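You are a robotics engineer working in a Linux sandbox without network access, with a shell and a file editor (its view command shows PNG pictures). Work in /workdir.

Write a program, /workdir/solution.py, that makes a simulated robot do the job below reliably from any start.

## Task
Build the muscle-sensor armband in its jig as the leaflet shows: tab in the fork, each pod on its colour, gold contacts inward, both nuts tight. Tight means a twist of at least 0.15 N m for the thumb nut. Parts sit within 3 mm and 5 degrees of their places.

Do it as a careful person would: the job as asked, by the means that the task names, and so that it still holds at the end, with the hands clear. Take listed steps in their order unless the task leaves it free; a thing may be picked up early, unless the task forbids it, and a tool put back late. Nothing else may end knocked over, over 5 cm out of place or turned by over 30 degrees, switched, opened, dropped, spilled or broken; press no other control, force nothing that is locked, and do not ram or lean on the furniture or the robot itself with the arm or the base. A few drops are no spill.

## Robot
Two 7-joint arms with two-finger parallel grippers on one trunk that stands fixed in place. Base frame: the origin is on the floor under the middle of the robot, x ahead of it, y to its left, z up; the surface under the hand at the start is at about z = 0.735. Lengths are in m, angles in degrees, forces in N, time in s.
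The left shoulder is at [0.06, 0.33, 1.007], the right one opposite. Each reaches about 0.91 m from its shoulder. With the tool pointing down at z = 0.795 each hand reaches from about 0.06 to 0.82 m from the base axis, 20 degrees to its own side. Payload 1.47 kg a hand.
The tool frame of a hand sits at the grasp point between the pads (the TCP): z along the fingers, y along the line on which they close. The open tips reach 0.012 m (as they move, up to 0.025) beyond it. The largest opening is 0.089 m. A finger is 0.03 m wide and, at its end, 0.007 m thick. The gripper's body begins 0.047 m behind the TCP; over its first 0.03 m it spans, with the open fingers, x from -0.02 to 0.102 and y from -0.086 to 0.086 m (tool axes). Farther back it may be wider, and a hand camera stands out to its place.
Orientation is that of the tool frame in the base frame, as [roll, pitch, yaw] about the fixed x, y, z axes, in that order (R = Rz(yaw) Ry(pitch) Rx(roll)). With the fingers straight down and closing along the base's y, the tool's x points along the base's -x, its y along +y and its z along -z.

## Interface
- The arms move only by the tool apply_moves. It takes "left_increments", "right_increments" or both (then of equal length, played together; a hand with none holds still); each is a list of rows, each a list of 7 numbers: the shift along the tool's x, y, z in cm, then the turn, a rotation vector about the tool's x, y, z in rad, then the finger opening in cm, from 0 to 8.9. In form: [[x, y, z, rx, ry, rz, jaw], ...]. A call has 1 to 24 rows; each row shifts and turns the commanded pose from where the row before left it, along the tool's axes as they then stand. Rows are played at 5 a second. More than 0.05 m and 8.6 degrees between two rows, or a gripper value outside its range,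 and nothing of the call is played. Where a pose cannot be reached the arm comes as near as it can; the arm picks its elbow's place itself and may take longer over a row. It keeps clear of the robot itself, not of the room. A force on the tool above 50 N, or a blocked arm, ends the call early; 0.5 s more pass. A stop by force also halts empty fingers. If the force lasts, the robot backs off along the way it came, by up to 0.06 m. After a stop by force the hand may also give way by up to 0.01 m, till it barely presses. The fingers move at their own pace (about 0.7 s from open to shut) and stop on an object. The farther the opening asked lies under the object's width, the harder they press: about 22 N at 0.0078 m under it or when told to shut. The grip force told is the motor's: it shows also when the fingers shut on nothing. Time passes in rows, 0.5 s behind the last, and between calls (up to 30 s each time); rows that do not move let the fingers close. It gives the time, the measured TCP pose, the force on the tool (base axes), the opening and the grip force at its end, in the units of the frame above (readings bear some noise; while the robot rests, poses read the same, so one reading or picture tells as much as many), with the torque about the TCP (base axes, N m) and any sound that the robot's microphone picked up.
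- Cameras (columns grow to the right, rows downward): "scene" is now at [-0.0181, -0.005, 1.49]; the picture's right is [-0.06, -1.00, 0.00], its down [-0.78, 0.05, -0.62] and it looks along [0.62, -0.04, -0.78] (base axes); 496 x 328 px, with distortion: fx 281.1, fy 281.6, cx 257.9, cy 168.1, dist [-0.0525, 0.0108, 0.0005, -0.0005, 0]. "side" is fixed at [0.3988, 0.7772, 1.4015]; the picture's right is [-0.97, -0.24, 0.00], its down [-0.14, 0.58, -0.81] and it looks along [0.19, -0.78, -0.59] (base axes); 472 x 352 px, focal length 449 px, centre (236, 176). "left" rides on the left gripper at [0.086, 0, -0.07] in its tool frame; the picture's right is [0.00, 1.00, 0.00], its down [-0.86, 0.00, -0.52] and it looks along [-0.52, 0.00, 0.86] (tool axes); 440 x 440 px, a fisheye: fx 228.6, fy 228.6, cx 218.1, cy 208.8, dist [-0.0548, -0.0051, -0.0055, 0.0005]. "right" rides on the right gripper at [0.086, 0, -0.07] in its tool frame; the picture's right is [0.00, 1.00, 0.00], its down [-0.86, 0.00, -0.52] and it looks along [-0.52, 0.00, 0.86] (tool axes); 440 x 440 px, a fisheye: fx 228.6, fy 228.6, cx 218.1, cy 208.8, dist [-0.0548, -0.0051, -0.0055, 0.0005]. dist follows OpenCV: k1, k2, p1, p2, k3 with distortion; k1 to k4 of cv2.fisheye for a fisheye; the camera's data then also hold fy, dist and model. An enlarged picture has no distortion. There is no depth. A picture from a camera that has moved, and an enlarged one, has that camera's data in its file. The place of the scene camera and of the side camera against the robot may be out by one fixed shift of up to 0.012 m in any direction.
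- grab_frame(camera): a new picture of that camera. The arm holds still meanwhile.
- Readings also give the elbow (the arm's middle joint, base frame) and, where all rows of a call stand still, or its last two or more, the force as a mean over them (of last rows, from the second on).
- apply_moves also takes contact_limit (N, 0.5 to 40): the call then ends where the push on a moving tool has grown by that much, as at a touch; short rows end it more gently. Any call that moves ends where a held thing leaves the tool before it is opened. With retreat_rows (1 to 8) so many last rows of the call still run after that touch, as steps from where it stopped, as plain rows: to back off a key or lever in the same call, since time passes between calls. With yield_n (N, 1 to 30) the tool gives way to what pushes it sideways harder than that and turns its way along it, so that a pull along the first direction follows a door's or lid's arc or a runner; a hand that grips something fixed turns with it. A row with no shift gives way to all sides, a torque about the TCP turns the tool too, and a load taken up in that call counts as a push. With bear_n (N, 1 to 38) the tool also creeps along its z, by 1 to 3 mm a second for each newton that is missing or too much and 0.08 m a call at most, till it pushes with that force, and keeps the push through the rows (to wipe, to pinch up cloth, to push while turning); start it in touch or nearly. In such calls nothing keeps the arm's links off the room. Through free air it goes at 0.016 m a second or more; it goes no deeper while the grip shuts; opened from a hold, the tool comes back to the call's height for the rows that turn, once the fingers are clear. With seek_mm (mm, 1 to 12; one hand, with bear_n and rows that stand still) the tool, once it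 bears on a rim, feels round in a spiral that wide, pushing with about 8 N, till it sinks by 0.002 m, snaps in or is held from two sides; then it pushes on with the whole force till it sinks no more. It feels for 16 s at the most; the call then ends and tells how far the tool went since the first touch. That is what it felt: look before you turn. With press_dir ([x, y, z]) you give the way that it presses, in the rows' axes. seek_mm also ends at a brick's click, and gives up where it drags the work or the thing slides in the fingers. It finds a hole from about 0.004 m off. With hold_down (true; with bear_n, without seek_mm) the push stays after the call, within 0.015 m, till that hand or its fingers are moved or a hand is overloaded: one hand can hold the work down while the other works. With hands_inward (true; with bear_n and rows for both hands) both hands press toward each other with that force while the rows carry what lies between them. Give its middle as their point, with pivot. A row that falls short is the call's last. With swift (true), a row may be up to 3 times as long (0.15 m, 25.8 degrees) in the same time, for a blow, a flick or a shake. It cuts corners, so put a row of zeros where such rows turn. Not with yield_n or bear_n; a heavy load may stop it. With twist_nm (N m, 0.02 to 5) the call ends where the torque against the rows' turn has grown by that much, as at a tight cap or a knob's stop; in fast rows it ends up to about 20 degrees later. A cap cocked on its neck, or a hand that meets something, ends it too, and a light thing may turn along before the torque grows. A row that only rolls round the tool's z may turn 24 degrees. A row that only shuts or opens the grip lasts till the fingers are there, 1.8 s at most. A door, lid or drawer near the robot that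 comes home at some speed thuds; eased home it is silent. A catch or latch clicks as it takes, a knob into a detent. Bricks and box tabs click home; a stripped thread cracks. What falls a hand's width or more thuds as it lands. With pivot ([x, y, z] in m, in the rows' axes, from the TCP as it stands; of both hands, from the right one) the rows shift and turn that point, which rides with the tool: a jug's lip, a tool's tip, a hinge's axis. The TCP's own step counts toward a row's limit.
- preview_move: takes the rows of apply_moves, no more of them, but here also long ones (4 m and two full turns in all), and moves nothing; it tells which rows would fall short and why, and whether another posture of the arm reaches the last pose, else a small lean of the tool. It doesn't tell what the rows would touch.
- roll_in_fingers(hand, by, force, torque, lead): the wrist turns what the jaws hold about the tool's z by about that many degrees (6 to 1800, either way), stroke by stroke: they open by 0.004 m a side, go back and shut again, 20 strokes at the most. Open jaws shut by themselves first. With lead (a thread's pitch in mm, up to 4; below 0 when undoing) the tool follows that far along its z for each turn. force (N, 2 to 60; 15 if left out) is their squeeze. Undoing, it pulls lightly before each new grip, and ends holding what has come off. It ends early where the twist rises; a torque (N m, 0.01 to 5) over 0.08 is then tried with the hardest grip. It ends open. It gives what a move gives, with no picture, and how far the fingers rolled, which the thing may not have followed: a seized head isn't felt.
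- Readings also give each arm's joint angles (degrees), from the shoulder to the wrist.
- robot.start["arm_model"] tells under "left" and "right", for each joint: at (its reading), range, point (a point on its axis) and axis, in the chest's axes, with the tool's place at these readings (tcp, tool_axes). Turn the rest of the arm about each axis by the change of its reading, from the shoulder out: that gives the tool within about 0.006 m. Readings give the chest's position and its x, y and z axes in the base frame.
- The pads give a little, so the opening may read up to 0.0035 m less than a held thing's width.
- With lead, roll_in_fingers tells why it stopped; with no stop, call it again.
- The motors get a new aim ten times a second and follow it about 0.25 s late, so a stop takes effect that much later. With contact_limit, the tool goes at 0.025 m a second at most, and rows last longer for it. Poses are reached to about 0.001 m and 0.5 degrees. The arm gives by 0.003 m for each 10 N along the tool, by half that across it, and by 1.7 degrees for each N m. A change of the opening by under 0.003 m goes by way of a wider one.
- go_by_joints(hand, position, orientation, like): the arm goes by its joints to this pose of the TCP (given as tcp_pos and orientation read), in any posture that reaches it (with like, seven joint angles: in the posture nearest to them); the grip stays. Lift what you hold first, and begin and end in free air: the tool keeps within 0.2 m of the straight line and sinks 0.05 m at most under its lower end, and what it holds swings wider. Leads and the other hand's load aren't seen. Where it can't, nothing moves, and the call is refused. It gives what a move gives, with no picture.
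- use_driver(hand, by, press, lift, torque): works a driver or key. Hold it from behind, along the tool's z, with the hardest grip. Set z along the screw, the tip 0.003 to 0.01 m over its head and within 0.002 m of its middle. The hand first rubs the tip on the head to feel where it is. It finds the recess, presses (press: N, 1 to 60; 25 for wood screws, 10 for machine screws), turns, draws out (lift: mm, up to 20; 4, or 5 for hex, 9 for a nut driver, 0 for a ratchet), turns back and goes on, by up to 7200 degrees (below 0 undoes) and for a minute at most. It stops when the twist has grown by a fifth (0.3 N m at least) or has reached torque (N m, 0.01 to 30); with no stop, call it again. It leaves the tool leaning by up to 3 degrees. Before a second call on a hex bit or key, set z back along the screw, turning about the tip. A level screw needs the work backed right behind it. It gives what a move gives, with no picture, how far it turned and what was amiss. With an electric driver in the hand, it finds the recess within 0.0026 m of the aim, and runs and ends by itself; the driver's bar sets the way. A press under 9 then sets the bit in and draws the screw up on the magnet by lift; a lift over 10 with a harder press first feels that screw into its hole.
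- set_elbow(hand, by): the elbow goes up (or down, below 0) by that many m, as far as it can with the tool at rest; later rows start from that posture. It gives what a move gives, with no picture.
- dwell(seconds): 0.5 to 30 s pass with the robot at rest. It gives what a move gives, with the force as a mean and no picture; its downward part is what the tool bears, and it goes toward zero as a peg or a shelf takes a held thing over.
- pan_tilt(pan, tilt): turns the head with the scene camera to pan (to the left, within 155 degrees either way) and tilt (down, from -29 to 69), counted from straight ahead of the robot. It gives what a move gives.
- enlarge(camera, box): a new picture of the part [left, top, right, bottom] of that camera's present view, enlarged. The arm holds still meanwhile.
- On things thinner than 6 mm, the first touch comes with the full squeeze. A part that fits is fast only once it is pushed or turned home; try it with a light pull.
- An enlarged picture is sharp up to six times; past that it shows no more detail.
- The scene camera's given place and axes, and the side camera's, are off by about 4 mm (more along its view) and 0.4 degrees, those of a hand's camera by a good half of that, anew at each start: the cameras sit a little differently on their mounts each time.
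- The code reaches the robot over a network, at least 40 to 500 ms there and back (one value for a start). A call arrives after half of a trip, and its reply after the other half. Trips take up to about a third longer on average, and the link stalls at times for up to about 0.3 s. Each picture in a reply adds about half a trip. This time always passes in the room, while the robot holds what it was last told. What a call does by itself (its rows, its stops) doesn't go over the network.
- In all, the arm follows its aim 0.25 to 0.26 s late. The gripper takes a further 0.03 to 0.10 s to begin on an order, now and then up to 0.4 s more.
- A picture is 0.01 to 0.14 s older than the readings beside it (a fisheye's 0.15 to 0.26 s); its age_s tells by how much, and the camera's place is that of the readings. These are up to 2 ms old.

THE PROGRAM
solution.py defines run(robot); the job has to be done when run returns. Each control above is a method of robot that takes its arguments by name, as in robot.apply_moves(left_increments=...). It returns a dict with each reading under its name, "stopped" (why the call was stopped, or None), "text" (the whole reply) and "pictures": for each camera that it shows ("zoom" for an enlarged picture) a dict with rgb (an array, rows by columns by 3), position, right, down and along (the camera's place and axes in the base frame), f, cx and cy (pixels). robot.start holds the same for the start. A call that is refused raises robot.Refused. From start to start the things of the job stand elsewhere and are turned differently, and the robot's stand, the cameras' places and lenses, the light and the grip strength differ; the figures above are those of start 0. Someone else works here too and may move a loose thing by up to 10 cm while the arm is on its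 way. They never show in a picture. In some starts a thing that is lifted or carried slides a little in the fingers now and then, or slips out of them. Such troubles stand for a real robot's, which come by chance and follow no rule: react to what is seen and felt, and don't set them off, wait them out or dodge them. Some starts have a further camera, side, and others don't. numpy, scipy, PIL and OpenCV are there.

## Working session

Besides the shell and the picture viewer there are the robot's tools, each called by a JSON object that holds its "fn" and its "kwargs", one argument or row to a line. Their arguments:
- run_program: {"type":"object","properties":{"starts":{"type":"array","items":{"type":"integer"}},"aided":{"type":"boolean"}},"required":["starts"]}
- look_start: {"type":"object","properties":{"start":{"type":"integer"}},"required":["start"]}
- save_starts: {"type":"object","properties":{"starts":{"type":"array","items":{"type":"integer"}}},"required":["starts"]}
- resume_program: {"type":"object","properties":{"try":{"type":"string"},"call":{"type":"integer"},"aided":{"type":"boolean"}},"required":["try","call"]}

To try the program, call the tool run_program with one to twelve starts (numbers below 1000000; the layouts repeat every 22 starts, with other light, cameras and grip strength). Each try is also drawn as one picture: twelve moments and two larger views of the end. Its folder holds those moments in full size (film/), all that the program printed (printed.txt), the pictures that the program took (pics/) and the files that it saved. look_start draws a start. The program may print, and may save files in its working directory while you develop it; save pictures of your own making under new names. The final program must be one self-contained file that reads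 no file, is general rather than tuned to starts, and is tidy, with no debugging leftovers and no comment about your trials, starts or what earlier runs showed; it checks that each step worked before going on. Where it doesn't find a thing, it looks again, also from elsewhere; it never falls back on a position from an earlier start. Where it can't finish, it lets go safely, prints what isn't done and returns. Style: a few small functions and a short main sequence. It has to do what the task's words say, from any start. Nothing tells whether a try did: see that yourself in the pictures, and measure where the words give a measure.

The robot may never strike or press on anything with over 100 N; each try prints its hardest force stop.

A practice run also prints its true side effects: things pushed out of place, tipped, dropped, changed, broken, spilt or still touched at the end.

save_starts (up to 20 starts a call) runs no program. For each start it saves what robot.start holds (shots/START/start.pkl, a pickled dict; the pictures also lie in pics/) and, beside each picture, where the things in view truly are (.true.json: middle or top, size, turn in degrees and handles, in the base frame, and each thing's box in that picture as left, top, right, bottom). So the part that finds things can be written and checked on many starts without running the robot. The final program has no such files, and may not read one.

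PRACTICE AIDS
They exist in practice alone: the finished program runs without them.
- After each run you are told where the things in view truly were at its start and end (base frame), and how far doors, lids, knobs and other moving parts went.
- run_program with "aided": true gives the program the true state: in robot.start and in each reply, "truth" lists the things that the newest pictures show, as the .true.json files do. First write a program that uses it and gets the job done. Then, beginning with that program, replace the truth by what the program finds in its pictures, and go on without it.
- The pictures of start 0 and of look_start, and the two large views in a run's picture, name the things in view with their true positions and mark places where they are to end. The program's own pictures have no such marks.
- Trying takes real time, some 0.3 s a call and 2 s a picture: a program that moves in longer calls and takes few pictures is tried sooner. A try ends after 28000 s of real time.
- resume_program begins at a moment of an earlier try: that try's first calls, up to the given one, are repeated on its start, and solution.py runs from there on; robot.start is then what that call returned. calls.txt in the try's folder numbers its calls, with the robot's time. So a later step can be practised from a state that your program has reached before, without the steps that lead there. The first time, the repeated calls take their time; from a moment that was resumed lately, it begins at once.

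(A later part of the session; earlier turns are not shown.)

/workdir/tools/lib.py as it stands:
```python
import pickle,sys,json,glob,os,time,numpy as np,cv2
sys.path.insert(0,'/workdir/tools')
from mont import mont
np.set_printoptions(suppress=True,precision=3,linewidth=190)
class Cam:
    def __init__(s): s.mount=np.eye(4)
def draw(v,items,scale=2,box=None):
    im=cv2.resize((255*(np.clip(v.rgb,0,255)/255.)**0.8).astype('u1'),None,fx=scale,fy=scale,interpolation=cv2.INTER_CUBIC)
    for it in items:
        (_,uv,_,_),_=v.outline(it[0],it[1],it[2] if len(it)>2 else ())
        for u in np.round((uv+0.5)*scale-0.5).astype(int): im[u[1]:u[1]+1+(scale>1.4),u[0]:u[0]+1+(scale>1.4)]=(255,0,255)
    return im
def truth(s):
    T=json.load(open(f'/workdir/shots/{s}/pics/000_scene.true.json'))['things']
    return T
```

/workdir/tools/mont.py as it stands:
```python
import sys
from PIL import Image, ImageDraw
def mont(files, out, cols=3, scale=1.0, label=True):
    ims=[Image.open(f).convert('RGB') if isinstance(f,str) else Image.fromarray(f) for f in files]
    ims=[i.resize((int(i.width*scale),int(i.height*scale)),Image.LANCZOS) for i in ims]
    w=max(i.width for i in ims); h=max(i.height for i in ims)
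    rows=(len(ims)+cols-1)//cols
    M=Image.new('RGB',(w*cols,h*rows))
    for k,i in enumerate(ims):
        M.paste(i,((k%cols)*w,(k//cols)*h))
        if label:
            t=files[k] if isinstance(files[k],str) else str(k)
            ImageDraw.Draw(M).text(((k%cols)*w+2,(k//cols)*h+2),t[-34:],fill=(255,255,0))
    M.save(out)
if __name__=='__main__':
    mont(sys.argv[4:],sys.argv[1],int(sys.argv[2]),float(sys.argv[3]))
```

```bash
cd /workdir && cat src/e_task.py dev/hook.py tools/mock.py tools/fitlib.py
```

```text
# ---------------------------------------------------------------- planning

def effort(arm, T, gap, cloud, floor, lean, pivot):
    """What a pose of the hand costs, and that pose leaned outward as far as the arm's reach needs."""
    axis, boxes = unit(np.cross(T[:3, 3] - arm.shoulder, Z)), hand_boxes(gap)
    for degrees in range(lean + 1):
        P = turned(T, about(axis, degrees), pivot)
        if min(arm.spare(P), arm.spare(raised(P, 0.05))) > 0:
            tilt = angle(P[:3, 2], -Z)
            room = clearance(boxes, P, cloud) if tilt < 65 and lowest(boxes, P) > floor + 0.001 else 0
            q = arm.posture(P) if room > 0.0003 else None
            if q is not None:
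                return tilt / 8 + degrees + 0.006 / (room + 0.0005) + max(0, abs(q[6]) - 2.4) * 10, P
            break
    return np.inf, None


def best_goal(cell, arm, part, grip, goals, bound=np.inf):
    """The cheapest goal for a part held in this grip: its cost, the goal and the hand's pose there."""
    best, cloud = (bound, None, None), cell.cloud(part)
    askew = 'nut' in part.name and (angle(grip.pose[:3, 2], -Z) > 4 or np.linalg.norm(grip.pose[:2, 3]) > 0.003)
    for goal in goals:
        if goal.cost < best[0] and not (askew and goal.cost == 0):
            cost, T = effort(arm, goal.pose @ grip.pose, grip.width + 0.005, cloud, cell.floor, goal.lean, goal.pose[:3, 3])
            if T is not None and goal.cost + cost + distance(arm.pose, T)[1] / 200 < best[0]:
                best = goal.cost + cost + distance(arm.pose, T)[1] / 200, goal, T
    return best


def plan(cell, part, goals):
    """The arm, the grip and the hand's pose that take the part to one of the goals most easily."""
    picks, cloud, best = [], cell.cloud(), (np.inf, None)
    floor = part.cloud[:, 2].min()
    for arm, grip in itertools.product(cell.arms, part.grips):
        cost, T = effort(arm, part.pose @ grip.pose, grip.width + 0.011, cloud, floor, 4, part.middle)
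        if T is not None:
            mm, degrees = distance(arm.pose, T)
            picks.append((cost + grip.cost + mm / 300 + degrees / 100, arm, grip, T))
    for cost, arm, grip, T in sorted(picks, key=lambda pick: pick[0]):
        rest, goal, _ = best_goal(cell, arm, part, grip, goals, best[0] - cost)
        if goal is not None:
            best = cost + rest, (arm, grip, T)
    return best[1]


def seat_goals(cell, part):
    base = cell.ring.pose if cell.ring.done else raised(cell.jig.pose, PLATE)
    return [Goal(base @ seat, 0, part.entry, part.lean) for seat in part.seats]


def spare_goals(cell, part):
    """Poses on a free patch of the table, within reach of both hands: upright if that can be."""
    grid, table = table_map(cell.overview, 'table')
    free = np.uint8(cv2.blur(table, (3, 3)) > 0.5)
    u, v = np.round((cell.cloud(part)[:, :2] - grid[0, 0, :2]) / 0.004).astype(int).T
    free[v.clip(0, len(free) - 1), u.clip(0, free.shape[1] - 1)] = free[:, 0] = 0
    room = cv2.distanceTransform(free, cv2.DIST_L2, 5) * 0.004 - part.shape.radius
    room = np.minimum(room, np.linalg.norm(grid - cell.jig.middle, axis=2) - 0.1 - part.shape.radius)
    merit = 6 * np.minimum(room, 0.04) - np.linalg.norm(grid[..., :2] - [0.45, cell.jig.middle[1] / 2], axis=2)
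    place = grid.reshape(-1, 3)[merit.argmax()]
    return [Goal(T, 50 if T[2, 2] > 0.9 else 100, 0.006, 0)
            for T in resting(part.shape, place, cell.floor, part.rests, range(0, 360, 45))]


def in_the_way(cell, part):
    """The loose parts that stand on or by the jig, or on or by this part."""
    def gap(a, b):
        return cKDTree(a[:, :2]).query(b[::3, :2])[0].min()
    base = carry(cell.jig.pose, np.r_[disc(45, 0), disc(65, 0, sides=40), rect(16, 17, 0, y=-72.5)] / 1000)
    others = [p for p in cell.parts if p is not part and not p.done and p.pose is not None]
    return [p for p in others if gap(base, p.cloud) < 0.025 or gap(part.cloud, p.cloud) < 0.004 and p.middle[2] > part.pose[2, 3] + 0.004
            and p.shape.radius < 0.04]


# ---------------------------------------------------------------- handling

def hover(cell, arm, T, boxes):
    """The pose above this one in which the boxes pass over everything on the table."""
    return arm.within_reach(raised(T, max(0, cell.floor + 0.09 - lowest(boxes, T))))


def pick(cell, part, goals):
    """Looks at the part from close by and grips it. Returns the arm and its grip."""
    for look in range(4):
        way = plan(cell, part, goals)
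        if way is None:
            raise Trouble(f'no grip on the {part.name} is free')
        arm, grip, T = way
        above = hover(cell, arm, T @ pose(-0.07 * Z), hand_boxes(grip.width))
        arm.jaw = grip.width + 0.011
        if look and max(distance(arm.pose, above)) < 20:
            break
        cell.go(arm, above)
        cell.inspect(arm, part)
    else:
        raise Trouble(f'the {part.name} keeps looking different')
    arm.move(T @ pose(-0.05 * Z))
    if not arm.move(T, step=0.004, contact_limit=5):
        raise Trouble(f'the hand met something on its way to the {part.name}')
    arm.set_jaw(grip.width - 0.009)
    return arm, grip._replace(pose=inv(part.pose) @ arm.pose)


def load_box(part, grip):
    points = carry(inv(grip.pose), part.shape.cloud)
    return np.array([np.c_[points.min(0), points.max(0)]])


def check_hold(arm, part, grip):
    if not -0.004 < arm.read('finger_gap') - grip.width < 0.003:
        part.lose()
        raise Trouble(f'the {part.name} is not in the fingers')


def measure(cell, arm, part, grip):
    """The grip as the hand's camera shows it, for the part may have slid in the fingers."""
    check_hold(arm, part, grip)
    tool = arm.pose
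    part.pose = tool @ inv(grip.pose)
    view = arm.look(part.surroundings(0.004))
    guesses = [pose(slid * tool[:3, 2]) @ turned(part.pose, about(tool[:3, 1], a), carry(tool, 0.018 * Z))
               for a in range(-18, 19, 6) for slid in (0, 0.006)]
    T, _, grade = locate(view, part.shape, guesses, 0.008, (0.002, 0.002, 2, 2), cell.blockers(part))
    if grade < 0.3:
        raise Trouble(f'the {part.name} has moved too far in the fingers')
    part.pose = T
    return grip._replace(pose=inv(T) @ tool)


def bring(cell, arm, part, grip, goals):
    """Carries the part to just over the best goal that it can reach. Returns that goal, the hand's
    pose in it and the grip."""
    for _ in range(8):
        _, goal, T = best_goal(cell, arm, part, grip, goals)
        if goal is None:
            raise Trouble(f'the {part.name} cannot be set down as it is held')
        load = load_box(part, grip)
        entry, above = raised(T, goal.entry), hover(cell, arm, T, load)
        if max(distance(arm.pose, entry)) < 5:
            return goal, T, grip
        if max(distance(arm.pose, above)) < 12:
            arm.move(arm.within_reach(raised(entry, max(0, (above - entry)[2, 3] - 0.015))))
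            arm.move(entry, step=0.004, contact_limit=4)
        else:
            arm.move(raised(arm.pose, 0.015), hover(cell, arm, raised(arm.pose, 0.015), load), step=0.02)
            check_hold(arm, part, grip)
            arm.travel(above, cell.cloud(part), load)
        grip = measure(cell, arm, part, grip)
    raise Trouble(f'the {part.name} does not get to its place')


def lower(arm, T, entry):
    """Lines the hand up over a pose and goes down to a touch. Tells how far it stayed above."""
    for _ in range(3):
        miss = (T - arm.pose)[:3, 3]
        if np.linalg.norm(miss[:2]) > 0.0004 or distance(arm.pose, T)[1] > 0.6:
            arm.move(raised(T, entry))
    arm.move(raised(T, -0.002), step=0.001, contact_limit=4)
    return (arm.pose - T)[2, 3]


def let_go(cell, arm):
    """Opens the fingers a little and takes the hand up."""
    if arm.jaw < arm.read('finger_gap'):
        arm.set_jaw(arm.read('finger_gap') + 0.005)
    back = arm.within_reach(arm.pose @ pose(-0.04 * Z))
    arm.move(back, hover(cell, arm, back @ pose(-0.03 * Z), hand_boxes(arm.jaw)), step=0.015)


def tighten(arm, T):
    for _ in range(8):
        reply = arm.link('roll_in_fingers', hand=arm.name, by=1800, force=15, torque=0.25, lead=0.8)
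        if reply['stopped']:
            break
    arm.jaw = arm.read('finger_gap')


def transfer(cell, part, goals):
    """Takes a part to the best of the goals and looks at how it stands there."""
    arm, grip = pick(cell, part, goals)
    check_hold(arm, part, grip)
    for _ in range(3):
        goal, T, grip = bring(cell, arm, part, grip, goals)
        screw = 'nut' in part.name and goal.cost == 0
        if lower(arm, T, goal.entry) < (0.0085 if screw else 0.005):
            break
        arm.move(raised(T, goal.entry))
        grip = measure(cell, arm, part, grip)
    if screw:
        tighten(arm, T)
    let_go(cell, arm)
    part.pose = goal.pose
    cell.inspect(arm, part)
    part.done = goal.cost == 0 and max(distance(part.pose, goal.pose)) < 2.5


def assemble(cell, part):
    for _ in range(14):
        cell.survey()
        if part.pose is None:
            raise Trouble(f'the {part.name} is not to be found')
        mover = min(in_the_way(cell, part), default=part, key=lambda p: p.middle[0])
        try:
            transfer(cell, mover, seat_goals(cell, part) * (mover is part) + spare_goals(cell, mover))
        except Trouble as trouble:
            print(f'Trying again: {trouble}.')
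            for arm in cell.arms:
                if max(distance(arm.pose, arm.home)) > 15:
                    let_go(cell, arm)
        if part.done:
            return
    raise Trouble(f'the {part.name} does not go into its place')


def run(robot):
    cell = Cell(robot)
    try:
        cell.set_up()
        for part in cell.parts:
            assemble(cell, part)
        print('The armband is built.')
    except Trouble as trouble:
        print(f'Gave up: {trouble}. Not done:', ', '.join(p.name for p in cell.parts if not p.done))
    for arm in cell.arms:
        cell.park(arm)


# ================================================================ DEV HOOK (not in the final file)
import time as _time, pickle as _pickle, sys as _sys, traceback as _tb
np.set_printoptions(suppress=True, precision=1, linewidth=220)
_log = open('log.txt', 'w'); _S = dict(n=0, link=None, t0=_time.time(), truth=[])
def LOG(*a):
    t = _S['link'].now['time_s'] if _S['link'] else 0
    print('%6.1f' % t, *a, file=_log, flush=True)
def fmt(T):
    if T is None: return 'None'
    return '(%.1f %.1f %.1f|yaw %.1f tilt %.1f)' % (*(T[:3, 3] * 1000), np.degrees(np.arctan2(T[1, 0], T[0, 0])), min(angle(T[:3, 2], Z), angle(T[:3, 2], -Z)))
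def diff(A, B):
    return 'd%s r%s' % ((A - B)[:3, 3] * 1000, np.degrees(rotvec(A[:3, :3] @ B[:3, :3].T)))
def wrap(owner, name):
    def deco(new):
        old = getattr(owner, name) if owner else globals()[name]
        def f(*a, **k): return new(old, *a, **k)
        setattr(owner, name, f) if owner else globals().__setitem__(name, f)
    return deco
def overlay(view, items, tag, scale=None):
    scale = scale or (1.5 if view.rgb.shape[1] < 700 else 1)
    im = cv2.resize((255 * (np.clip(view.rgb, 0, 255) / 255.) ** 0.8).astype('u1'), None, fx=scale, fy=scale, interpolation=cv2.INTER_CUBIC)
    for it in items:
        (_, uv, _, _), _ = view.outline(*it)
        for u in np.round((uv + 0.5) * scale - 0.5).astype(int): im[u[1]:u[1] + 2, u[0]:u[0] + 2] = (255, 0, 255)
    _S['n'] += 1
    cv2.imwrite('o%03d_%s.jpg' % (_S['n'], tag.replace(' ', '')), im[..., ::-1], [1, 88])
    return 'o%03d' % _S['n']
@wrap(Link, '__call__')
def _(old, self, control, **k):
    _S['link'] = self; _S['calls'] = _S.get('calls', 0) + 1
    r = old(self, control, **k)
    if r.get('truth'): _S['truth'] = r['truth']
    if control in ('roll_in_fingers',) or r['stopped']:
        LOG('   call', _S['calls'], control, {a: b for a, b in k.items() if 'incr' not in a}, 'stopped:', r['stopped'], '|', ' / '.join(l for l in r['text'].split('\n') if not l.startswith(('left_', 'right_', 'chest', 'head', 'time'))))
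    return r
@wrap(Arm, 'move')
def _(old, self, *path, **k):
    r = old(self, *path, **k)
    LOG('     move', _S['calls'], self.name, len(path), k, fmt(self.pose), diff(self.pose, path[-1]), 'F', self.read('force'), 'gap %.1f' % (self.read('finger_gap') * 1000), self.read('grasp_force'), 'q3 %.0f q7 %.0f' % (self.read('joint angles')[2], self.read('joint angles')[6]), '' if r else 'STOP')
    return r
@wrap(Arm, 'jump')
def _(old, self, T):
    old(self, T); LOG('     jump', self.name, fmt(T), diff(self.pose, T))
@wrap(None, 'locate')
def _(old, view, shape, guesses, radius, slack, blockers=(), tries=4):
    r = old(view, shape, guesses, radius, slack, blockers, tries)
    _S['last'] = view, shape, r, blockers, guesses
    return r
def keep(tag):
    view, shape, (T, merit, grade), blockers, guesses = _S['last']
    name = overlay(view, [(shape, T, blockers)], tag)
    if KEEP: _pickle.dump(dict(told=view.told, mount=view.camera.mount, f=view.f, centre=view.centre, rgb=np.clip(view.rgb, 0, 255).astype('u1'), T=T, blockers=blockers, guesses=guesses, tag=tag, colour=shape.colour), open(name + '.pkl', 'wb'))
    return '%s grade %.2f merit %.0f %s' % (name, grade, merit, fmt(T))
@wrap(Cell, 'inspect')
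def _(old, self, arm, part):
    before = part.pose
    try: old(self, arm, part)
    finally: LOG('  inspect', part.name, keep('inspect_' + part.name), diff(_S['last'][2][0], before))
@wrap(None, 'measure')
def _(old, cell, arm, part, grip):
    _S['last'] = None
    try:
        r = old(cell, arm, part, grip)
    finally:
        if _S['last']: LOG('  measure', part.name, keep('held_' + part.name), 'in tool', diff(inv(arm.pose) @ _S['last'][2][0], inv(grip.pose)))
    return r
@wrap(Cell, 'survey')
def _(old, self):
    before = {p.name: p.pose for p in self.parts}; t = _time.time()
    old(self)
    LOG('survey', overlay(self.overview, [(t.shape, t.pose) for t in self.known()], 'survey'), 'real %.0f' % (_time.time() - t), 'total %.0f' % (_time.time() - _S['t0']))
    for p in self.parts:
        if p.pose is not before[p.name] or p.pose is None: LOG('  found', p.name, '%.2f' % p.grade, fmt(p.pose))
@wrap(Cell, 'calibrate')
def _(old, self, arm, *a):
    views = []; look = arm.look
    arm.look = lambda *b: views.append(look(*b)) or views[-1]
    try: old(self, arm, *a)
    finally:
        del arm.look
        m = arm.camera.mount
        LOG('calibrate', arm.name, fmt(self.jig.pose), 'mount', m[:3, 3] * 1000, np.degrees(rotvec(m[:3, :3])).round(2).tolist(), [(overlay(v, [(self.jig.shape, self.jig.pose)], 'cal'), round(judge(v, self.jig.shape, self.jig.pose)[1], 2)) for v in views], 'leaflet', fmt(self.leaflet.pose))
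        if KEEP: _pickle.dump([dict(told=v.told, f=v.f, centre=v.centre, rgb=v.rgb.astype('u1'), mount=m, J=self.jig.pose) for v in views], open('cal_%s.pkl' % arm.name, 'wb'))
@wrap(None, 'plan')
def _(old, cell, part, goals):
    t = _time.time(); r = old(cell, part, goals)
    LOG('  plan', part.name, r and (r[0].name, fmt(r[1].pose), r[1].width, fmt(r[2])), 'real %.1f' % (_time.time() - t))
    return r
@wrap(None, 'lower')
def _(old, *a):
    r = old(*a); LOG('  lower: left %.1f' % (r * 1000)); return r
@wrap(None, 'transfer')
def _(old, cell, part, goals):
    LOG('TRANSFER', part.name, 'seat' if goals[0].cost == 0 else 'aside', fmt(part.pose))
    try: old(cell, part, goals)
    except Trouble as e:
        LOG('TROUBLE', e); raise
    LOG('RESULT', part.name, 'done' if part.done else 'not seated', fmt(part.pose))
@wrap(None, 'run')
def _(old, robot):
    try: old(robot)
    except Exception: LOG(_tb.format_exc()); raise
    LOG('END real %.0f' % (_time.time() - _S['t0']))
KEEP = True
# planner-only simulation: true poses, perfect motion
exec(open('tools/lib.py').read())
for f in sorted(glob.glob('src/*.py')): exec(open(f).read())
PREP=pickle.load(open('v/prep.pkl','rb'))
names='red orange yellow green blue purple white black'.split()
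class Robot:
    Refused=ValueError
    def __init__(s,start): s.start=start; s.r=dict(start); s.hold=None; s.t=0
    def set(s,h,T,jaw=None):
        s.r[h+'_tcp_pos']=T[:3,3]; s.r[h+'_orientation']=Rotation.from_matrix(T[:3,:3]).as_euler('xyz',degrees=True)
        arm=s.cell.arms[h=='right']; q=arm.posture(T)
        if q is not None: s.r[h+'_joint angles']=np.degrees(q)
        if jaw is not None:
            old=s.r[h+'_finger_gap']; s.r[h+'_finger_gap']=jaw+0.009 if jaw<0.018 else jaw
        return dict(s.r)
    def apply_moves(s,**k):
        for h in('left','right'):
            if h+'_increments' in k:
                arm=s.cell.arms[h=='right']; T=arm.pose
                for r in k[h+'_increments']:
                    T=T@pose(np.array(r[:3])/100,turn(r[3:6])); s.t+=0.2
                    c=clearance(hand_boxes(max(r[6]/100,0.017))[2:],T,s.cell.leaflet.cloud)
                    if c<0.003 or arm.spare(T)<-0.003: print('    !! leaflet %.1f spare %.1f'%(c*1000,arm.spare(T)*1000),T[:3,3])
                s.t+=0.7
                return s.set(h,T,r[6]/100)
    def go_by_joints(s,hand,position,orientation,like): return s.set(hand,pose(position,Rotation.from_euler('xyz',orientation,degrees=True).as_matrix()))
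    def roll_in_fingers(s,**k): return dict(s.r,stopped='x')
Cell.survey=lambda s:[s.park(a) for a in s.arms]
Cell.inspect=lambda s,a,p:None
def measure(cell,arm,part,grip): part.pose=arm.pose@inv(grip.pose); return grip
_plan=plan
def plan(cell,part,goals):
    t=time.time(); r=_plan(cell,part,goals); cell.last=r,time.time()-t; return r
_tr=transfer
def transfer(cell,part,goals):
    p=part.middle; _tr(cell,part,goals); (arm,g,T),t=cell.last
    print('  %-11s %s -> %s %-5s w%.0f gtilt %.0f tilt %.0f c%.1f  %.1fs'%(part.name,p[:2],'SEAT' if part.done else part.middle[:2],arm.name,g.width*1000,angle(g.pose[:3,2],-Z),angle(T[:3,2],-Z),g.cost,t))
def setup(s):
    robot=Robot(pickle.load(open(f'shots/{s}/start.pkl','rb'))); cell=Cell(robot); robot.cell=cell; P=PREP[s]; J=P['J']; L=P['L']
    d=pickle.load(open(f'runs/006_start{s}/tiles.pkl','rb')); v=stitch(cell.head,d['tiles']); cell.head.mount=P['mount']; cell.overview=v
    if s==1:
        J2=pose([0.704,0.1,TABLE],J[:3,:3]); L=J2@inv(J)@L; cell.head.mount=inv(v.told)@J2@inv(J)@v.pose; J=J2
    cell.jig.pose,cell.leaflet.pose=J,L; T=truth(s); by={p.name:p for p in cell.parts}
    for c,t in zip(names,[t for t in T if t['name']=='sensor pod']):
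        p=by[c+' pod']
        if t['tilt']<5: p.pose=pose([*t['centre'][:2],t['foot_top_z'][0]],about(Z,t['yaw']+180))@pose([0,0.001,0])
        else: p.pose=locate(v,p.shape,resting(p.shape,np.array(t['centre']),t['foot_top_z'][0],LYING,range(0,360,15)),0.01,ON_FLOOR)[0]
    for n,t in zip(('first nut','second nut'),[t for t in T if t['name']=='thumb nut']): by[n].pose=pose([*t['centre'][:2],t['foot_top_z'][0]])
    for t in T:
        if 'ring' in t['name']:
            p=by[t['name']]; p.pose=locate(v,p.shape,resting(p.shape,np.array(t['centre']),TABLE,UPRIGHT,p.yaws),0.02,ON_FLOOR)[0]
    for a in cell.arms: a.jump(a.home)
    return robot,cell
if __name__=='__main__':
  for s in map(int,sys.argv[1:]):
    robot,cell=setup(s); print('start',s,cell.jig.pose[:3,3],[len(list(cell.poses_to_look_from(a,cell.jig.middle,0.27))) for a in cell.arms])
    try:
        for p in cell.parts: assemble(cell,p)
    except Trouble as e: print('FAIL',e)
    print('time',robot.t); sys.stdout.flush()
exec(open('tools/lib.py').read())
for f in sorted(glob.glob('src/*.py')): exec(open(f).read())
np.set_printoptions(precision=2)
SH={}
def shape_for(tag):
    name=tag.split('_',1)[1]
    if name not in SH: SH[name]={'pod ring':pod_ring_shape,'top ring':top_ring_shape}.get(name,nut_shape if 'nut' in name else lambda:pod_shape(name.split()[0]))()
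    return SH[name]
def load(p):
    d=pickle.load(open(p,'rb')); c=Cam(); c.mount=d['mount']; d['view']=View(c,d['told'],d['f'],d['centre'],d['rgb'].astype('f4')); d['shape']=shape_for(d['tag']); return d
EYE=pose([0.086,0,-0.07],np.array([[0,1,0],[-0.8562,0,-0.5166],[-0.5166,0,0.8562]]).T)
def tool_of(d): return d['told']@inv(EYE)
def dd(A,B): return np.r_[(A-B)[:3,3]*1000,np.degrees(rotvec(A[:3,:3]@B[:3,:3].T))]
```

View /workdir/start0/pics/000_scene.png

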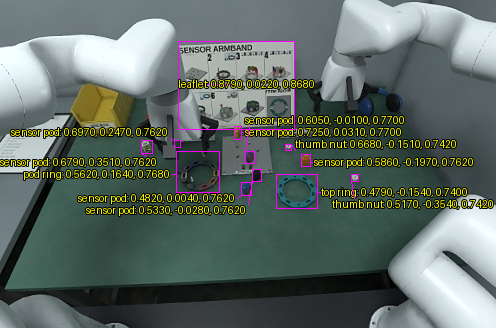

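```bash
cd /workdir && ls runs runs/007_start0 | head -150; cut -c1-200 runs/007_start0/log.txt | grep -v "^ *[0-9.]* *move" | head -120; cat tools/lib.py | head -60
```

```text
runs:
002_start0
003_start0
004_start0
005_start0
006_start0
006_start1
006_start10
006_start2
006_start3
006_start4
006_start5
006_start6
006_start7
006_start8
006_start9
007_start0
008_start0

runs/007_start0:
cal_left.pkl
cal_right.pkl
calls.txt
film
film.png
log.txt
o001_cal.jpg
o002_cal.jpg
o003_cal.jpg
o004_cal.jpg
o005_cal.jpg
o006_cal.jpg
o007_survey.jpg
o008.pkl
o008_inspect_purplepod.jpg
o009.pkl
o009_held_purplepod.jpg
o010.pkl
o010_held_purplepod.jpg
o011.pkl
o011_inspect_purplepod.jpg
o012_survey.jpg
o013.pkl
o013_inspect_yellowpod.jpg
o014.pkl
o014_held_yellowpod.jpg
o015.pkl
o015_held_yellowpod.jpg
o016.pkl
o016_inspect_yellowpod.jpg
o017_survey.jpg
o018.pkl
o018_inspect_podring.jpg
o019.pkl
o019_held_podring.jpg
o020.pkl
o020_held_podring.jpg
o021.pkl
o021_inspect_podring.jpg
o022_survey.jpg
o023.pkl
o023_inspect_greenpod.jpg
o024_survey.jpg
o025.pkl
o025_inspect_greenpod.jpg
o026_survey.jpg
o027.pkl
o027_inspect_greenpod.jpg
o028.pkl
o028_inspect_greenpod.jpg
o029.pkl
o029_inspect_greenpod.jpg
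o030.pkl
o030_held_greenpod.jpg
o031.pkl
o031_held_greenpod.jpg
o032.pkl
o032_held_greenpod.jpg
o033.pkl
o033_inspect_greenpod.jpg
o034_survey.jpg
o035.pkl
o035_inspect_yellowpod.jpg
o036.pkl
o036_held_yellowpod.jpg
o037.pkl
o037_held_yellowpod.jpg
o038.pkl
o038_held_yellowpod.jpg
o039.pkl
o039_held_yellowpod.jpg
o040.pkl
o040_held_yellowpod.jpg
o041.pkl
o041_inspect_yellowpod.jpg
o042_survey.jpg
o043.pkl
o043_inspect_yellowpod.jpg
o044.pkl
o044_held_yellowpod.jpg
o045.pkl
o045_held_yellowpod.jpg
o046.pkl
o046_inspect_yellowpod.jpg
o047_survey.jpg
o048.pkl
o048_inspect_yellowpod.jpg
o049_survey.jpg
o050_survey.jpg
o051_survey.jpg
o052_survey.jpg
o053_survey.jpg
o054_survey.jpg
o055_survey.jpg
o056_survey.jpg
o057_survey.jpg
o058_survey.jpg
o059_survey.jpg
pics
printed.txt
solution.py
   4.7      jump left (270.0 450.0 1020.0|yaw 0.0 tilt 0.0) d[-0.5  0.   0.2] r[-0.1 -0.2  0.1]
   8.5      jump right (270.0 -330.0 1020.0|yaw 0.0 tilt 0.0) d[-0.2  0.2 -0.5] r[-0.1  0.1  0. ]
  47.7 calibrate right (655.4 -0.0 734.5|yaw -89.8 tilt 0.0) mount [-0.7 -0.1  1.1] [0.02, -0.04, -0.13] [('o001', np.float64(0.47)), ('o002', np.float64(0.59)), ('o003', np.float64(0.54)), ('o004', n
  79.3 calibrate left (655.4 -0.0 734.5|yaw -89.8 tilt 0.0) mount [-1.1 -0.4 -0.1] [0.11, 0.01, -0.22] [('o005', np.float64(0.54)), ('o006', np.float64(0.63))] leaflet (790.8 10.9 734.9|yaw -88.3 tilt
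  89.2 survey o007 real 74 total 169
  89.2   found pod ring 0.86 (560.6 156.2 734.5|yaw 164.2 tilt 0.0)
  89.2   found green pod 0.73 (696.7 246.1 734.5|yaw -172.7 tilt 0.0)
  89.2   found yellow pod 0.84 (733.2 30.3 734.5|yaw 157.7 tilt 0.0)
  89.2   found orange pod 0.91 (586.6 -197.6 734.5|yaw 100.7 tilt 0.0)
  89.2   found red pod 0.89 (828.8 366.8 734.5|yaw -179.3 tilt 0.0)
  89.2   found black pod 0.85 (533.0 -29.0 734.5|yaw 107.6 tilt 0.0)
  89.2   found white pod 0.78 (679.0 351.0 734.5|yaw -64.6 tilt 0.0)
  89.2   found purple pod 0.73 (607.1 -10.1 742.5|yaw -57.8 tilt 0.0)
  89.2   found blue pod 0.71 (483.8 4.2 734.5|yaw -51.4 tilt 0.0)
  89.2   found top ring 0.97 (480.6 -155.1 734.5|yaw -1.9 tilt 0.0)
  89.2   found first nut 0.85 (669.7 -151.6 734.5|yaw 1.3 tilt 0.0)
  89.2   found second nut 0.85 (518.5 -355.0 734.5|yaw 1.5 tilt 0.0)
  89.2 TRANSFER purple pod aside (607.1 -10.1 742.5|yaw -57.8 tilt 0.0)
  89.2   plan purple pod ('right', '(0.0 -0.9 50.0|yaw 90.0 tilt 0.0)', 0.026, '(606.4 -10.6 792.5|yaw 32.2 tilt 0.0)') real 6.9
 125.9   inspect purple pod o008 grade 0.89 merit 112 (605.6 -10.6 741.4|yaw -57.7 tilt 0.1) d[-1.5 -0.4 -1.1] r[ 0.1 -0.   0.2]
 125.9   plan purple pod ('right', '(0.0 -0.9 50.0|yaw 90.0 tilt 0.0)', 0.026, '(604.9 -11.2 791.4|yaw 32.3 tilt 0.1)') real 5.1
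 145.2   measure purple pod o009 grade 0.82 merit 123 (404.7 -16.9 823.7|yaw -44.7 tilt 0.9) in tool d[-1.9 -0.2  0.3] r[ 0.4  0.6 -0.8]
 152.3   measure purple pod o010 grade 0.82 merit 124 (404.8 -12.5 739.3|yaw -45.4 tilt 0.5) in tool d[ 0.3  0.2 -0.1] r[-0.1  0.5  0.7]
 159.6   lower: left -1.4
 162.8   inspect purple pod o011 grade 0.87 merit 113 (405.9 -13.6 733.2|yaw -44.3 tilt 0.2) d[-0.1  0.4 -1.3] r[-0.  -0.2  0.7]
 162.8 RESULT purple pod not seated (405.9 -13.6 733.2|yaw -44.3 tilt 0.2)
 170.0 survey o012 real 15 total 261
 170.0 TRANSFER yellow pod aside (733.2 30.3 734.5|yaw 157.7 tilt 0.0)
 170.0   plan yellow pod ('left', '(3.6 -0.9 49.5|yaw 180.0 tilt 15.0)', 0.0168, '(730.1 32.5 784.0|yaw -22.3 tilt 15.0)') real 3.1
 185.3   inspect yellow pod o013 grade 0.92 merit 112 (724.1 30.2 741.1|yaw 157.1 tilt 0.5) d[-9.1 -0.1  6.6] r[-0.1 -0.5 -0.6]
 185.3   plan yellow pod ('left', '(0.0 -0.9 50.0|yaw 180.0 tilt 0.0)', 0.0168, '(723.3 31.5 791.1|yaw -22.9 tilt 2.4)') real 2.4
 203.4   measure yellow pod o014 grade 0.70 merit 82 (424.9 63.2 826.5|yaw 135.4 tilt 1.0) in tool d[ 0.5  1.4 -1.2] r[ 0.6  0.6 -0.4]
 210.5   measure yellow pod o015 grade 0.70 merit 86 (425.5 66.7 740.0|yaw 134.8 tilt 0.3) in tool d[ 0.2 -0.4  0.4] r[0.  0.4 0.1]
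 215.6   lower: left -0.8
 218.9   inspect yellow pod o016 grade 0.88 merit 135 (426.0 66.0 732.9|yaw 135.1 tilt 1.4) d[ 0.   0.  -1.6] r[-0.4 -1.3  0.1]
 218.9 RESULT yellow pod not seated (426.0 66.0 732.9|yaw 135.1 tilt 1.4)
 225.8 survey o017 real 14 total 334
 225.8 TRANSFER pod ring seat (560.6 156.2 734.5|yaw 164.2 tilt 0.0)
 225.8   plan pod ring ('right', '(42.9 31.2 27.5|yaw 126.0 tilt 0.0)', 0.0185, '(510.8 137.9 762.0|yaw -69.8 tilt 0.0)') real 1.7
 239.0   inspect pod ring o018 grade 0.71 merit 734 (560.6 157.2 734.3|yaw 164.1 tilt 0.5) d[ 0.1  1.  -0.2] r[ 0.4 -0.3 -0.1]
 239.0   plan pod ring ('right', '(42.9 31.2 27.5|yaw 126.0 tilt 0.0)', 0.0185, '(510.7 138.8 761.4|yaw -69.9 tilt 0.5)') real 1.5
 262.1   measure pod ring o019 grade 0.77 merit 594 (654.0 -2.4 824.0|yaw -87.3 tilt 0.5) in tool d[-3.8 -0.4  0.1] r[ 0.3 -0.1 -2.6]
 270.1   measure pod ring o020 grade 0.76 merit 561 (655.0 -0.4 757.4|yaw -89.3 tilt 0.4) in tool d[ 0.2  0.1 -0.3] r[-0.4 -0.1 -0.4]
 280.8    call 98 apply_moves {'contact_limit': 4} stopped: stopped in row 18 (right hand): the force on the tool changed by as much as was asked; the commanded pose now lies on the row's line, as far
 280.8   lower: left -0.3
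 284.1   inspect pod ring o021 grade 0.66 merit 597 (655.1 0.3 742.4|yaw -89.9 tilt 0.2) d[-0.3  0.3 -0.1] r[ 0.1  0.  -0.1]
 284.1 RESULT pod ring done (655.1 0.3 742.4|yaw -89.9 tilt 0.2)
 296.0 survey o022 real 17 total 425
 296.0 TRANSFER green pod seat (696.7 246.1 734.5|yaw -172.7 tilt 0.0)
 296.0   plan green pod ('left', '(0.0 -0.9 50.0|yaw 180.0 tilt 0.0)', 0.0168, '(696.6 247.0 784.5|yaw 7.3 tilt 0.0)') real 2.8
 308.9   inspect green pod o023 grade 0.74 merit 95 (699.4 247.6 734.3|yaw -174.0 tilt 4.7) d[ 2.7  1.6 -0.3] r[ 2.2 -4.1 -1.2]
 308.9   plan green pod ('left', '(0.0 -0.9 50.0|yaw 180.0 tilt 0.0)', 0.0168, '(695.7 246.7 784.1|yaw 6.0 tilt 4.7)') real 2.8
 323.2    call 114 apply_moves {} stopped: stopped in row 5 (left hand): the held thing left the tool; the commanded pose is now the measured one | left joints allow a turn about the tool's z of: [210
 323.2 TROUBLE the green pod is not in the fingers
 330.1 survey o024 real 32 total 492
 330.1   found green pod 0.63 (705.4 248.1 747.5|yaw -80.3 tilt 90.0)
 330.1 TRANSFER green pod seat (705.4 248.1 747.5|yaw -80.3 tilt 90.0)
 330.1   plan green pod ('right', '(-18.6 -0.9 54.2|yaw 180.0 tilt 30.0)', 0.0168, '(651.6 242.4 766.1|yaw 7.0 tilt 60.0)') real 1.2
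 359.0   inspect green pod o025 grade 0.82 merit 123 (705.5 248.7 748.1|yaw 72.7 tilt 89.3) d[0.1 0.6 0.6] r[ 1.5 -0.5  0.3]
 359.0   plan green pod ('right', '(-18.6 -0.9 54.2|yaw 180.0 tilt 30.0)', 0.0168, '(651.5 242.2 766.0|yaw 4.7 tilt 60.7)') real 0.7
 379.8    call 131 apply_moves {} stopped: stopped in row 9 (right hand): the held thing left the tool; the commanded pose is now the measured one | right joints allow a turn about the tool's z of: [2
 379.8 TROUBLE the right arm was stopped on its way
 388.3 survey o026 real 17 total 560
 388.3   found green pod 0.84 (327.8 61.2 743.8|yaw -50.3 tilt 90.0)
 388.3 TRANSFER green pod seat (327.8 61.2 743.8|yaw -50.3 tilt 90.0)
 388.3   plan green pod ('left', '(0.0 17.7 54.2|yaw 90.0 tilt 30.0)', 0.026, '(286.2 26.6 761.5|yaw 39.7 tilt 60.0)') real 1.1
 405.8   inspect green pod o027 grade 0.88 merit 165 (326.8 61.8 744.9|yaw -50.6 tilt 89.9) d[-1.   0.6  1.1] r[ 0.2  0.  -0.3]
 405.8   plan green pod ('left', '(0.0 24.3 42.4|yaw -90.0 tilt 60.0)', 0.026, '(294.0 34.8 769.0|yaw -140.7 tilt 30.1)') real 0.7
 418.1   inspect green pod o028 grade 0.89 merit 134 (327.4 62.0 744.6|yaw -50.4 tilt 89.7) d[ 0.6  0.2 -0.3] r[ 0.  -0.3  0.2]
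 418.1   plan green pod ('left', '(0.0 17.7 54.2|yaw 90.0 tilt 30.0)', 0.026, '(285.6 27.4 761.9|yaw 39.7 tilt 60.3)') real 0.7
 430.2   inspect green pod o029 grade 0.90 merit 170 (326.9 61.9 745.0|yaw -50.5 tilt 89.6) d[-0.5 -0.1  0.3] r[ 0.1  0.1 -0.2]
 430.2   plan green pod ('left', '(0.0 17.7 54.2|yaw 90.0 tilt 30.0)', 0.026, '(285.0 27.4 762.3|yaw 39.3 tilt 60.4)') real 0.9
 447.9   measure green pod o030 grade 0.85 merit 165 (680.5 42.3 826.9|yaw -35.7 tilt 3.6) in tool d[-0.9 -1.   3.4] r[-0.4 -0.2  0.2]
 454.1   measure green pod o031 grade 0.87 merit 154 (684.7 44.0 756.2|yaw -35.5 tilt 4.5) in tool d[-0.9 -0.  -0.8] r[-0.6  0.8 -0.5]
 459.9    call 161 apply_moves {'contact_limit': 4} stopped: stopped in row 7 (left hand): the force on the tool changed by as much as was asked; the commanded pose now lies on the row's line, as far 
 459.9   lower: left 9.4
 460.9   measure green pod o032 grade 0.85 merit 148 (687.1 44.0 756.4|yaw -35.2 tilt 5.0) in tool d[ 0.7 -0.3 -0.9] r[-0.5 -1.  -0.6]
 470.0    call 167 apply_moves {'contact_limit': 4} stopped: stopped in row 16 (left hand): the force on the tool changed by as much as was asked; the commanded pose now lies on the row's line, as far
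 470.0   lower: left 1.6
 473.2   inspect green pod o033 grade 0.90 merit 141 (685.2 41.1 743.1|yaw -35.8 tilt 0.5) d[-1.  -2.1 -0.1] r[ 0.2 -0.3  0.1]
 473.2 RESULT green pod done (685.2 41.1 743.1|yaw -35.8 tilt 0.5)
 482.1 survey o034 real 20 total 681
 482.1 TRANSFER yellow pod seat (426.0 66.0 732.9|yaw 135.1 tilt 1.4)
 482.1   plan yellow pod ('left', '(4.0 -0.9 50.0|yaw 180.0 tilt 0.0)', 0.0168, '(422.7 69.9 782.8|yaw -44.9 tilt 1.4)') real 6.4
 498.7   inspect yellow pod o035 grade 0.80 merit 95 (425.8 65.8 732.3|yaw 135.4 tilt 1.5) d[-0.2 -0.2 -0.6] r[-0.5  0.1  0.3]
 498.7   plan yellow pod ('left', '(4.0 -0.9 50.0|yaw 180.0 tilt 0.0)', 0.0168, '(422.5 70.1 782.2|yaw -44.6 tilt 1.5)') real 5.4
 521.5   measure yellow pod o036 grade 0.74 merit 94 (705.9 13.5 826.8|yaw -72.0 tilt 3.2) in tool d[-0.  -0.  -1.8] r[-0.  -1.5 -0.2]
 529.0   measure yellow pod o037 grade 0.59 merit 47 (706.3 3.3 754.0|yaw -71.7 tilt 16.2) in tool d[-14.3  -2.9  -0.3] r[  2.8 -14.2  -0.4]
 536.8   measure yellow pod o038 grade 0.73 merit 84 (365.9 64.2 832.6|yaw -135.3 tilt 15.8) in tool d[14.6  3.   0.3] r[-2.6 15.7  0.4]
 543.9   measure yellow pod o039 grade 0.71 merit 88 (700.1 17.8 823.9|yaw -71.8 tilt 1.2) in tool d[-0.3 -0.6  1.5] r[ 0.  -0.2 -0.2]
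 550.3   measure yellow pod o040 grade 0.76 merit 88 (704.3 16.8 757.9|yaw -71.9 tilt 0.4) in tool d[ 1.1 -0.2 -0.9] r[0.2 0.3 0.1]
 558.8    call 201 apply_moves {'contact_limit': 4} stopped: stopped in row 16 (left hand): the force on the tool changed by as much as was asked; the commanded pose now lies on the row's line, as far
 558.8   lower: left 0.5
 562.0   inspect yellow pod o041 grade 0.78 merit 101 (704.3 16.3 743.3|yaw -72.6 tilt 2.9) d[-1.2 -0.5  0.2] r[ 2.   1.8 -0.7]
 562.0 RESULT yellow pod not seated (704.3 16.3 743.3|yaw -72.6 tilt 2.9)
 572.4 survey o042 real 17 total 818
 572.4 TRANSFER yellow pod seat (704.3 16.3 743.3|yaw -72.6 tilt 2.9)
 572.4   plan yellow pod ('left', '(0.3 -0.9 62.0|yaw -0.0 tilt 15.0)', 0.0168, '(705.5 13.4 805.2|yaw -72.3 tilt 12.4)') real 2.8
 586.7   inspect yellow pod o043 grade 0.79 merit 93 (707.0 16.0 743.1|yaw 107.6 tilt 1.0) d[ 2.7 -0.3 -0.2] r[  -1.4    4.  -179.7]
 586.7   plan yellow pod ('left', '(0.0 -0.9 50.0|yaw 180.0 tilt 0.0)', 0.0168, '(707.1 16.0 793.2|yaw -72.4 tilt 1.0)') real 2.5
 606.4   measure yellow pod o044 grade 0.66 merit 55 (425.7 68.2 821.2|yaw 90.1 tilt 2.8) in tool d[-1.4  0.   2.7] r[-1.   2.3 -0.5]
 614.1   measure yellow pod o045 grade 0.59 merit 59 (425.5 65.6 742.7|yaw 86.2 tilt 0.8) in tool d[ 1.   0.6 -1.8] r[1.  0.2 4. ]
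 621.1   lower: left -1.2
 624.2   inspect yellow pod o046 grade 0.72 merit 100 (425.8 67.2 733.2|yaw -85.8 tilt 1.6) d[-0.2  1.2 -1.3] r[  -0.9   -2.4 -175.8]
 624.2 RESULT yellow pod not seated (425.8 67.2 733.2|yaw -85.8 tilt 1.6)
 631.4 survey o047 real 14 total 894
 631.4 TRANSFER yellow pod seat (425.8 67.2 733.2|yaw -85.8 tilt 1.6)
 631.4   plan yellow pod ('left', '(4.0 -0.9 50.0|yaw -0.0 tilt 0.0)', 0.0168, '(425.6 64.6 783.3|yaw -85.8 tilt 1.6)') real 6.3
 648.4   inspect yellow pod o048 grade 0.82 merit 91 (426.3 67.6 732.1|yaw -86.0 tilt 1.8) d[ 0.5  0.4 -1.2] r[-0.2 -0.9 -0.1]
 648.4   plan yellow pod ('left', '(4.0 -0.9 50.0|yaw -0.0 tilt 0.0)', 0.0168, '(425.4 65.1 782.2|yaw -86.0 tilt 1.8)') real 5.8
 669.9    call 244 apply_moves {} stopped: stopped in row 16 (left hand): the held thing left the tool; the commanded pose is now the measured one | left joints allow a turn about the tool's z of: [14
 669.9 TROUBLE the left arm was stopped on its way
 677.6 survey o049 real 56 total 993
 677.6   found yellow pod 0.70 (554.9 35.0 743.8|yaw -95.2 tilt 90.0)
 677.6 TRANSFER yellow pod seat (554.9 35.0 743.8|yaw -95.2 tilt 90.0)
 677.6   plan yellow pod None real 0.3
 677.6 TROUBLE no grip on the yellow pod is free
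 677.6 survey o050 real 24 total 1018
 677.6 TRANSFER yellow pod seat (554.9 35.0 743.8|yaw -95.2 tilt 90.0)
 677.6   plan yellow pod None real 0.3
import pickle,sys,json,glob,os,time,numpy as np,cv2
sys.path.insert(0,'/workdir/tools')
from mont import mont
np.set_printoptions(suppress=True,precision=3,linewidth=190)
class Cam:
    def __init__(s): s.mount=np.eye(4)
def draw(v,items,scale=2,box=None):
    im=cv2.resize((255*(np.clip(v.rgb,0,255)/255.)**0.8).astype('u1'),None,fx=scale,fy=scale,interpolation=cv2.INTER_CUBIC)
    for it in items:
        (_,uv,_,_),_=v.outline(it[0],it[1],it[2] if len(it)>2 else ())
        for u in np.round((uv+0.5)*scale-0.5).astype(int): im[u[1]:u[1]+1+(scale>1.4),u[0]:u[0]+1+(scale>1.4)]=(255,0,255)
    return im
def truth(s):
    T=json.load(open(f'/workdir/shots/{s}/pics/000_scene.true.json'))['things']
    return T
```

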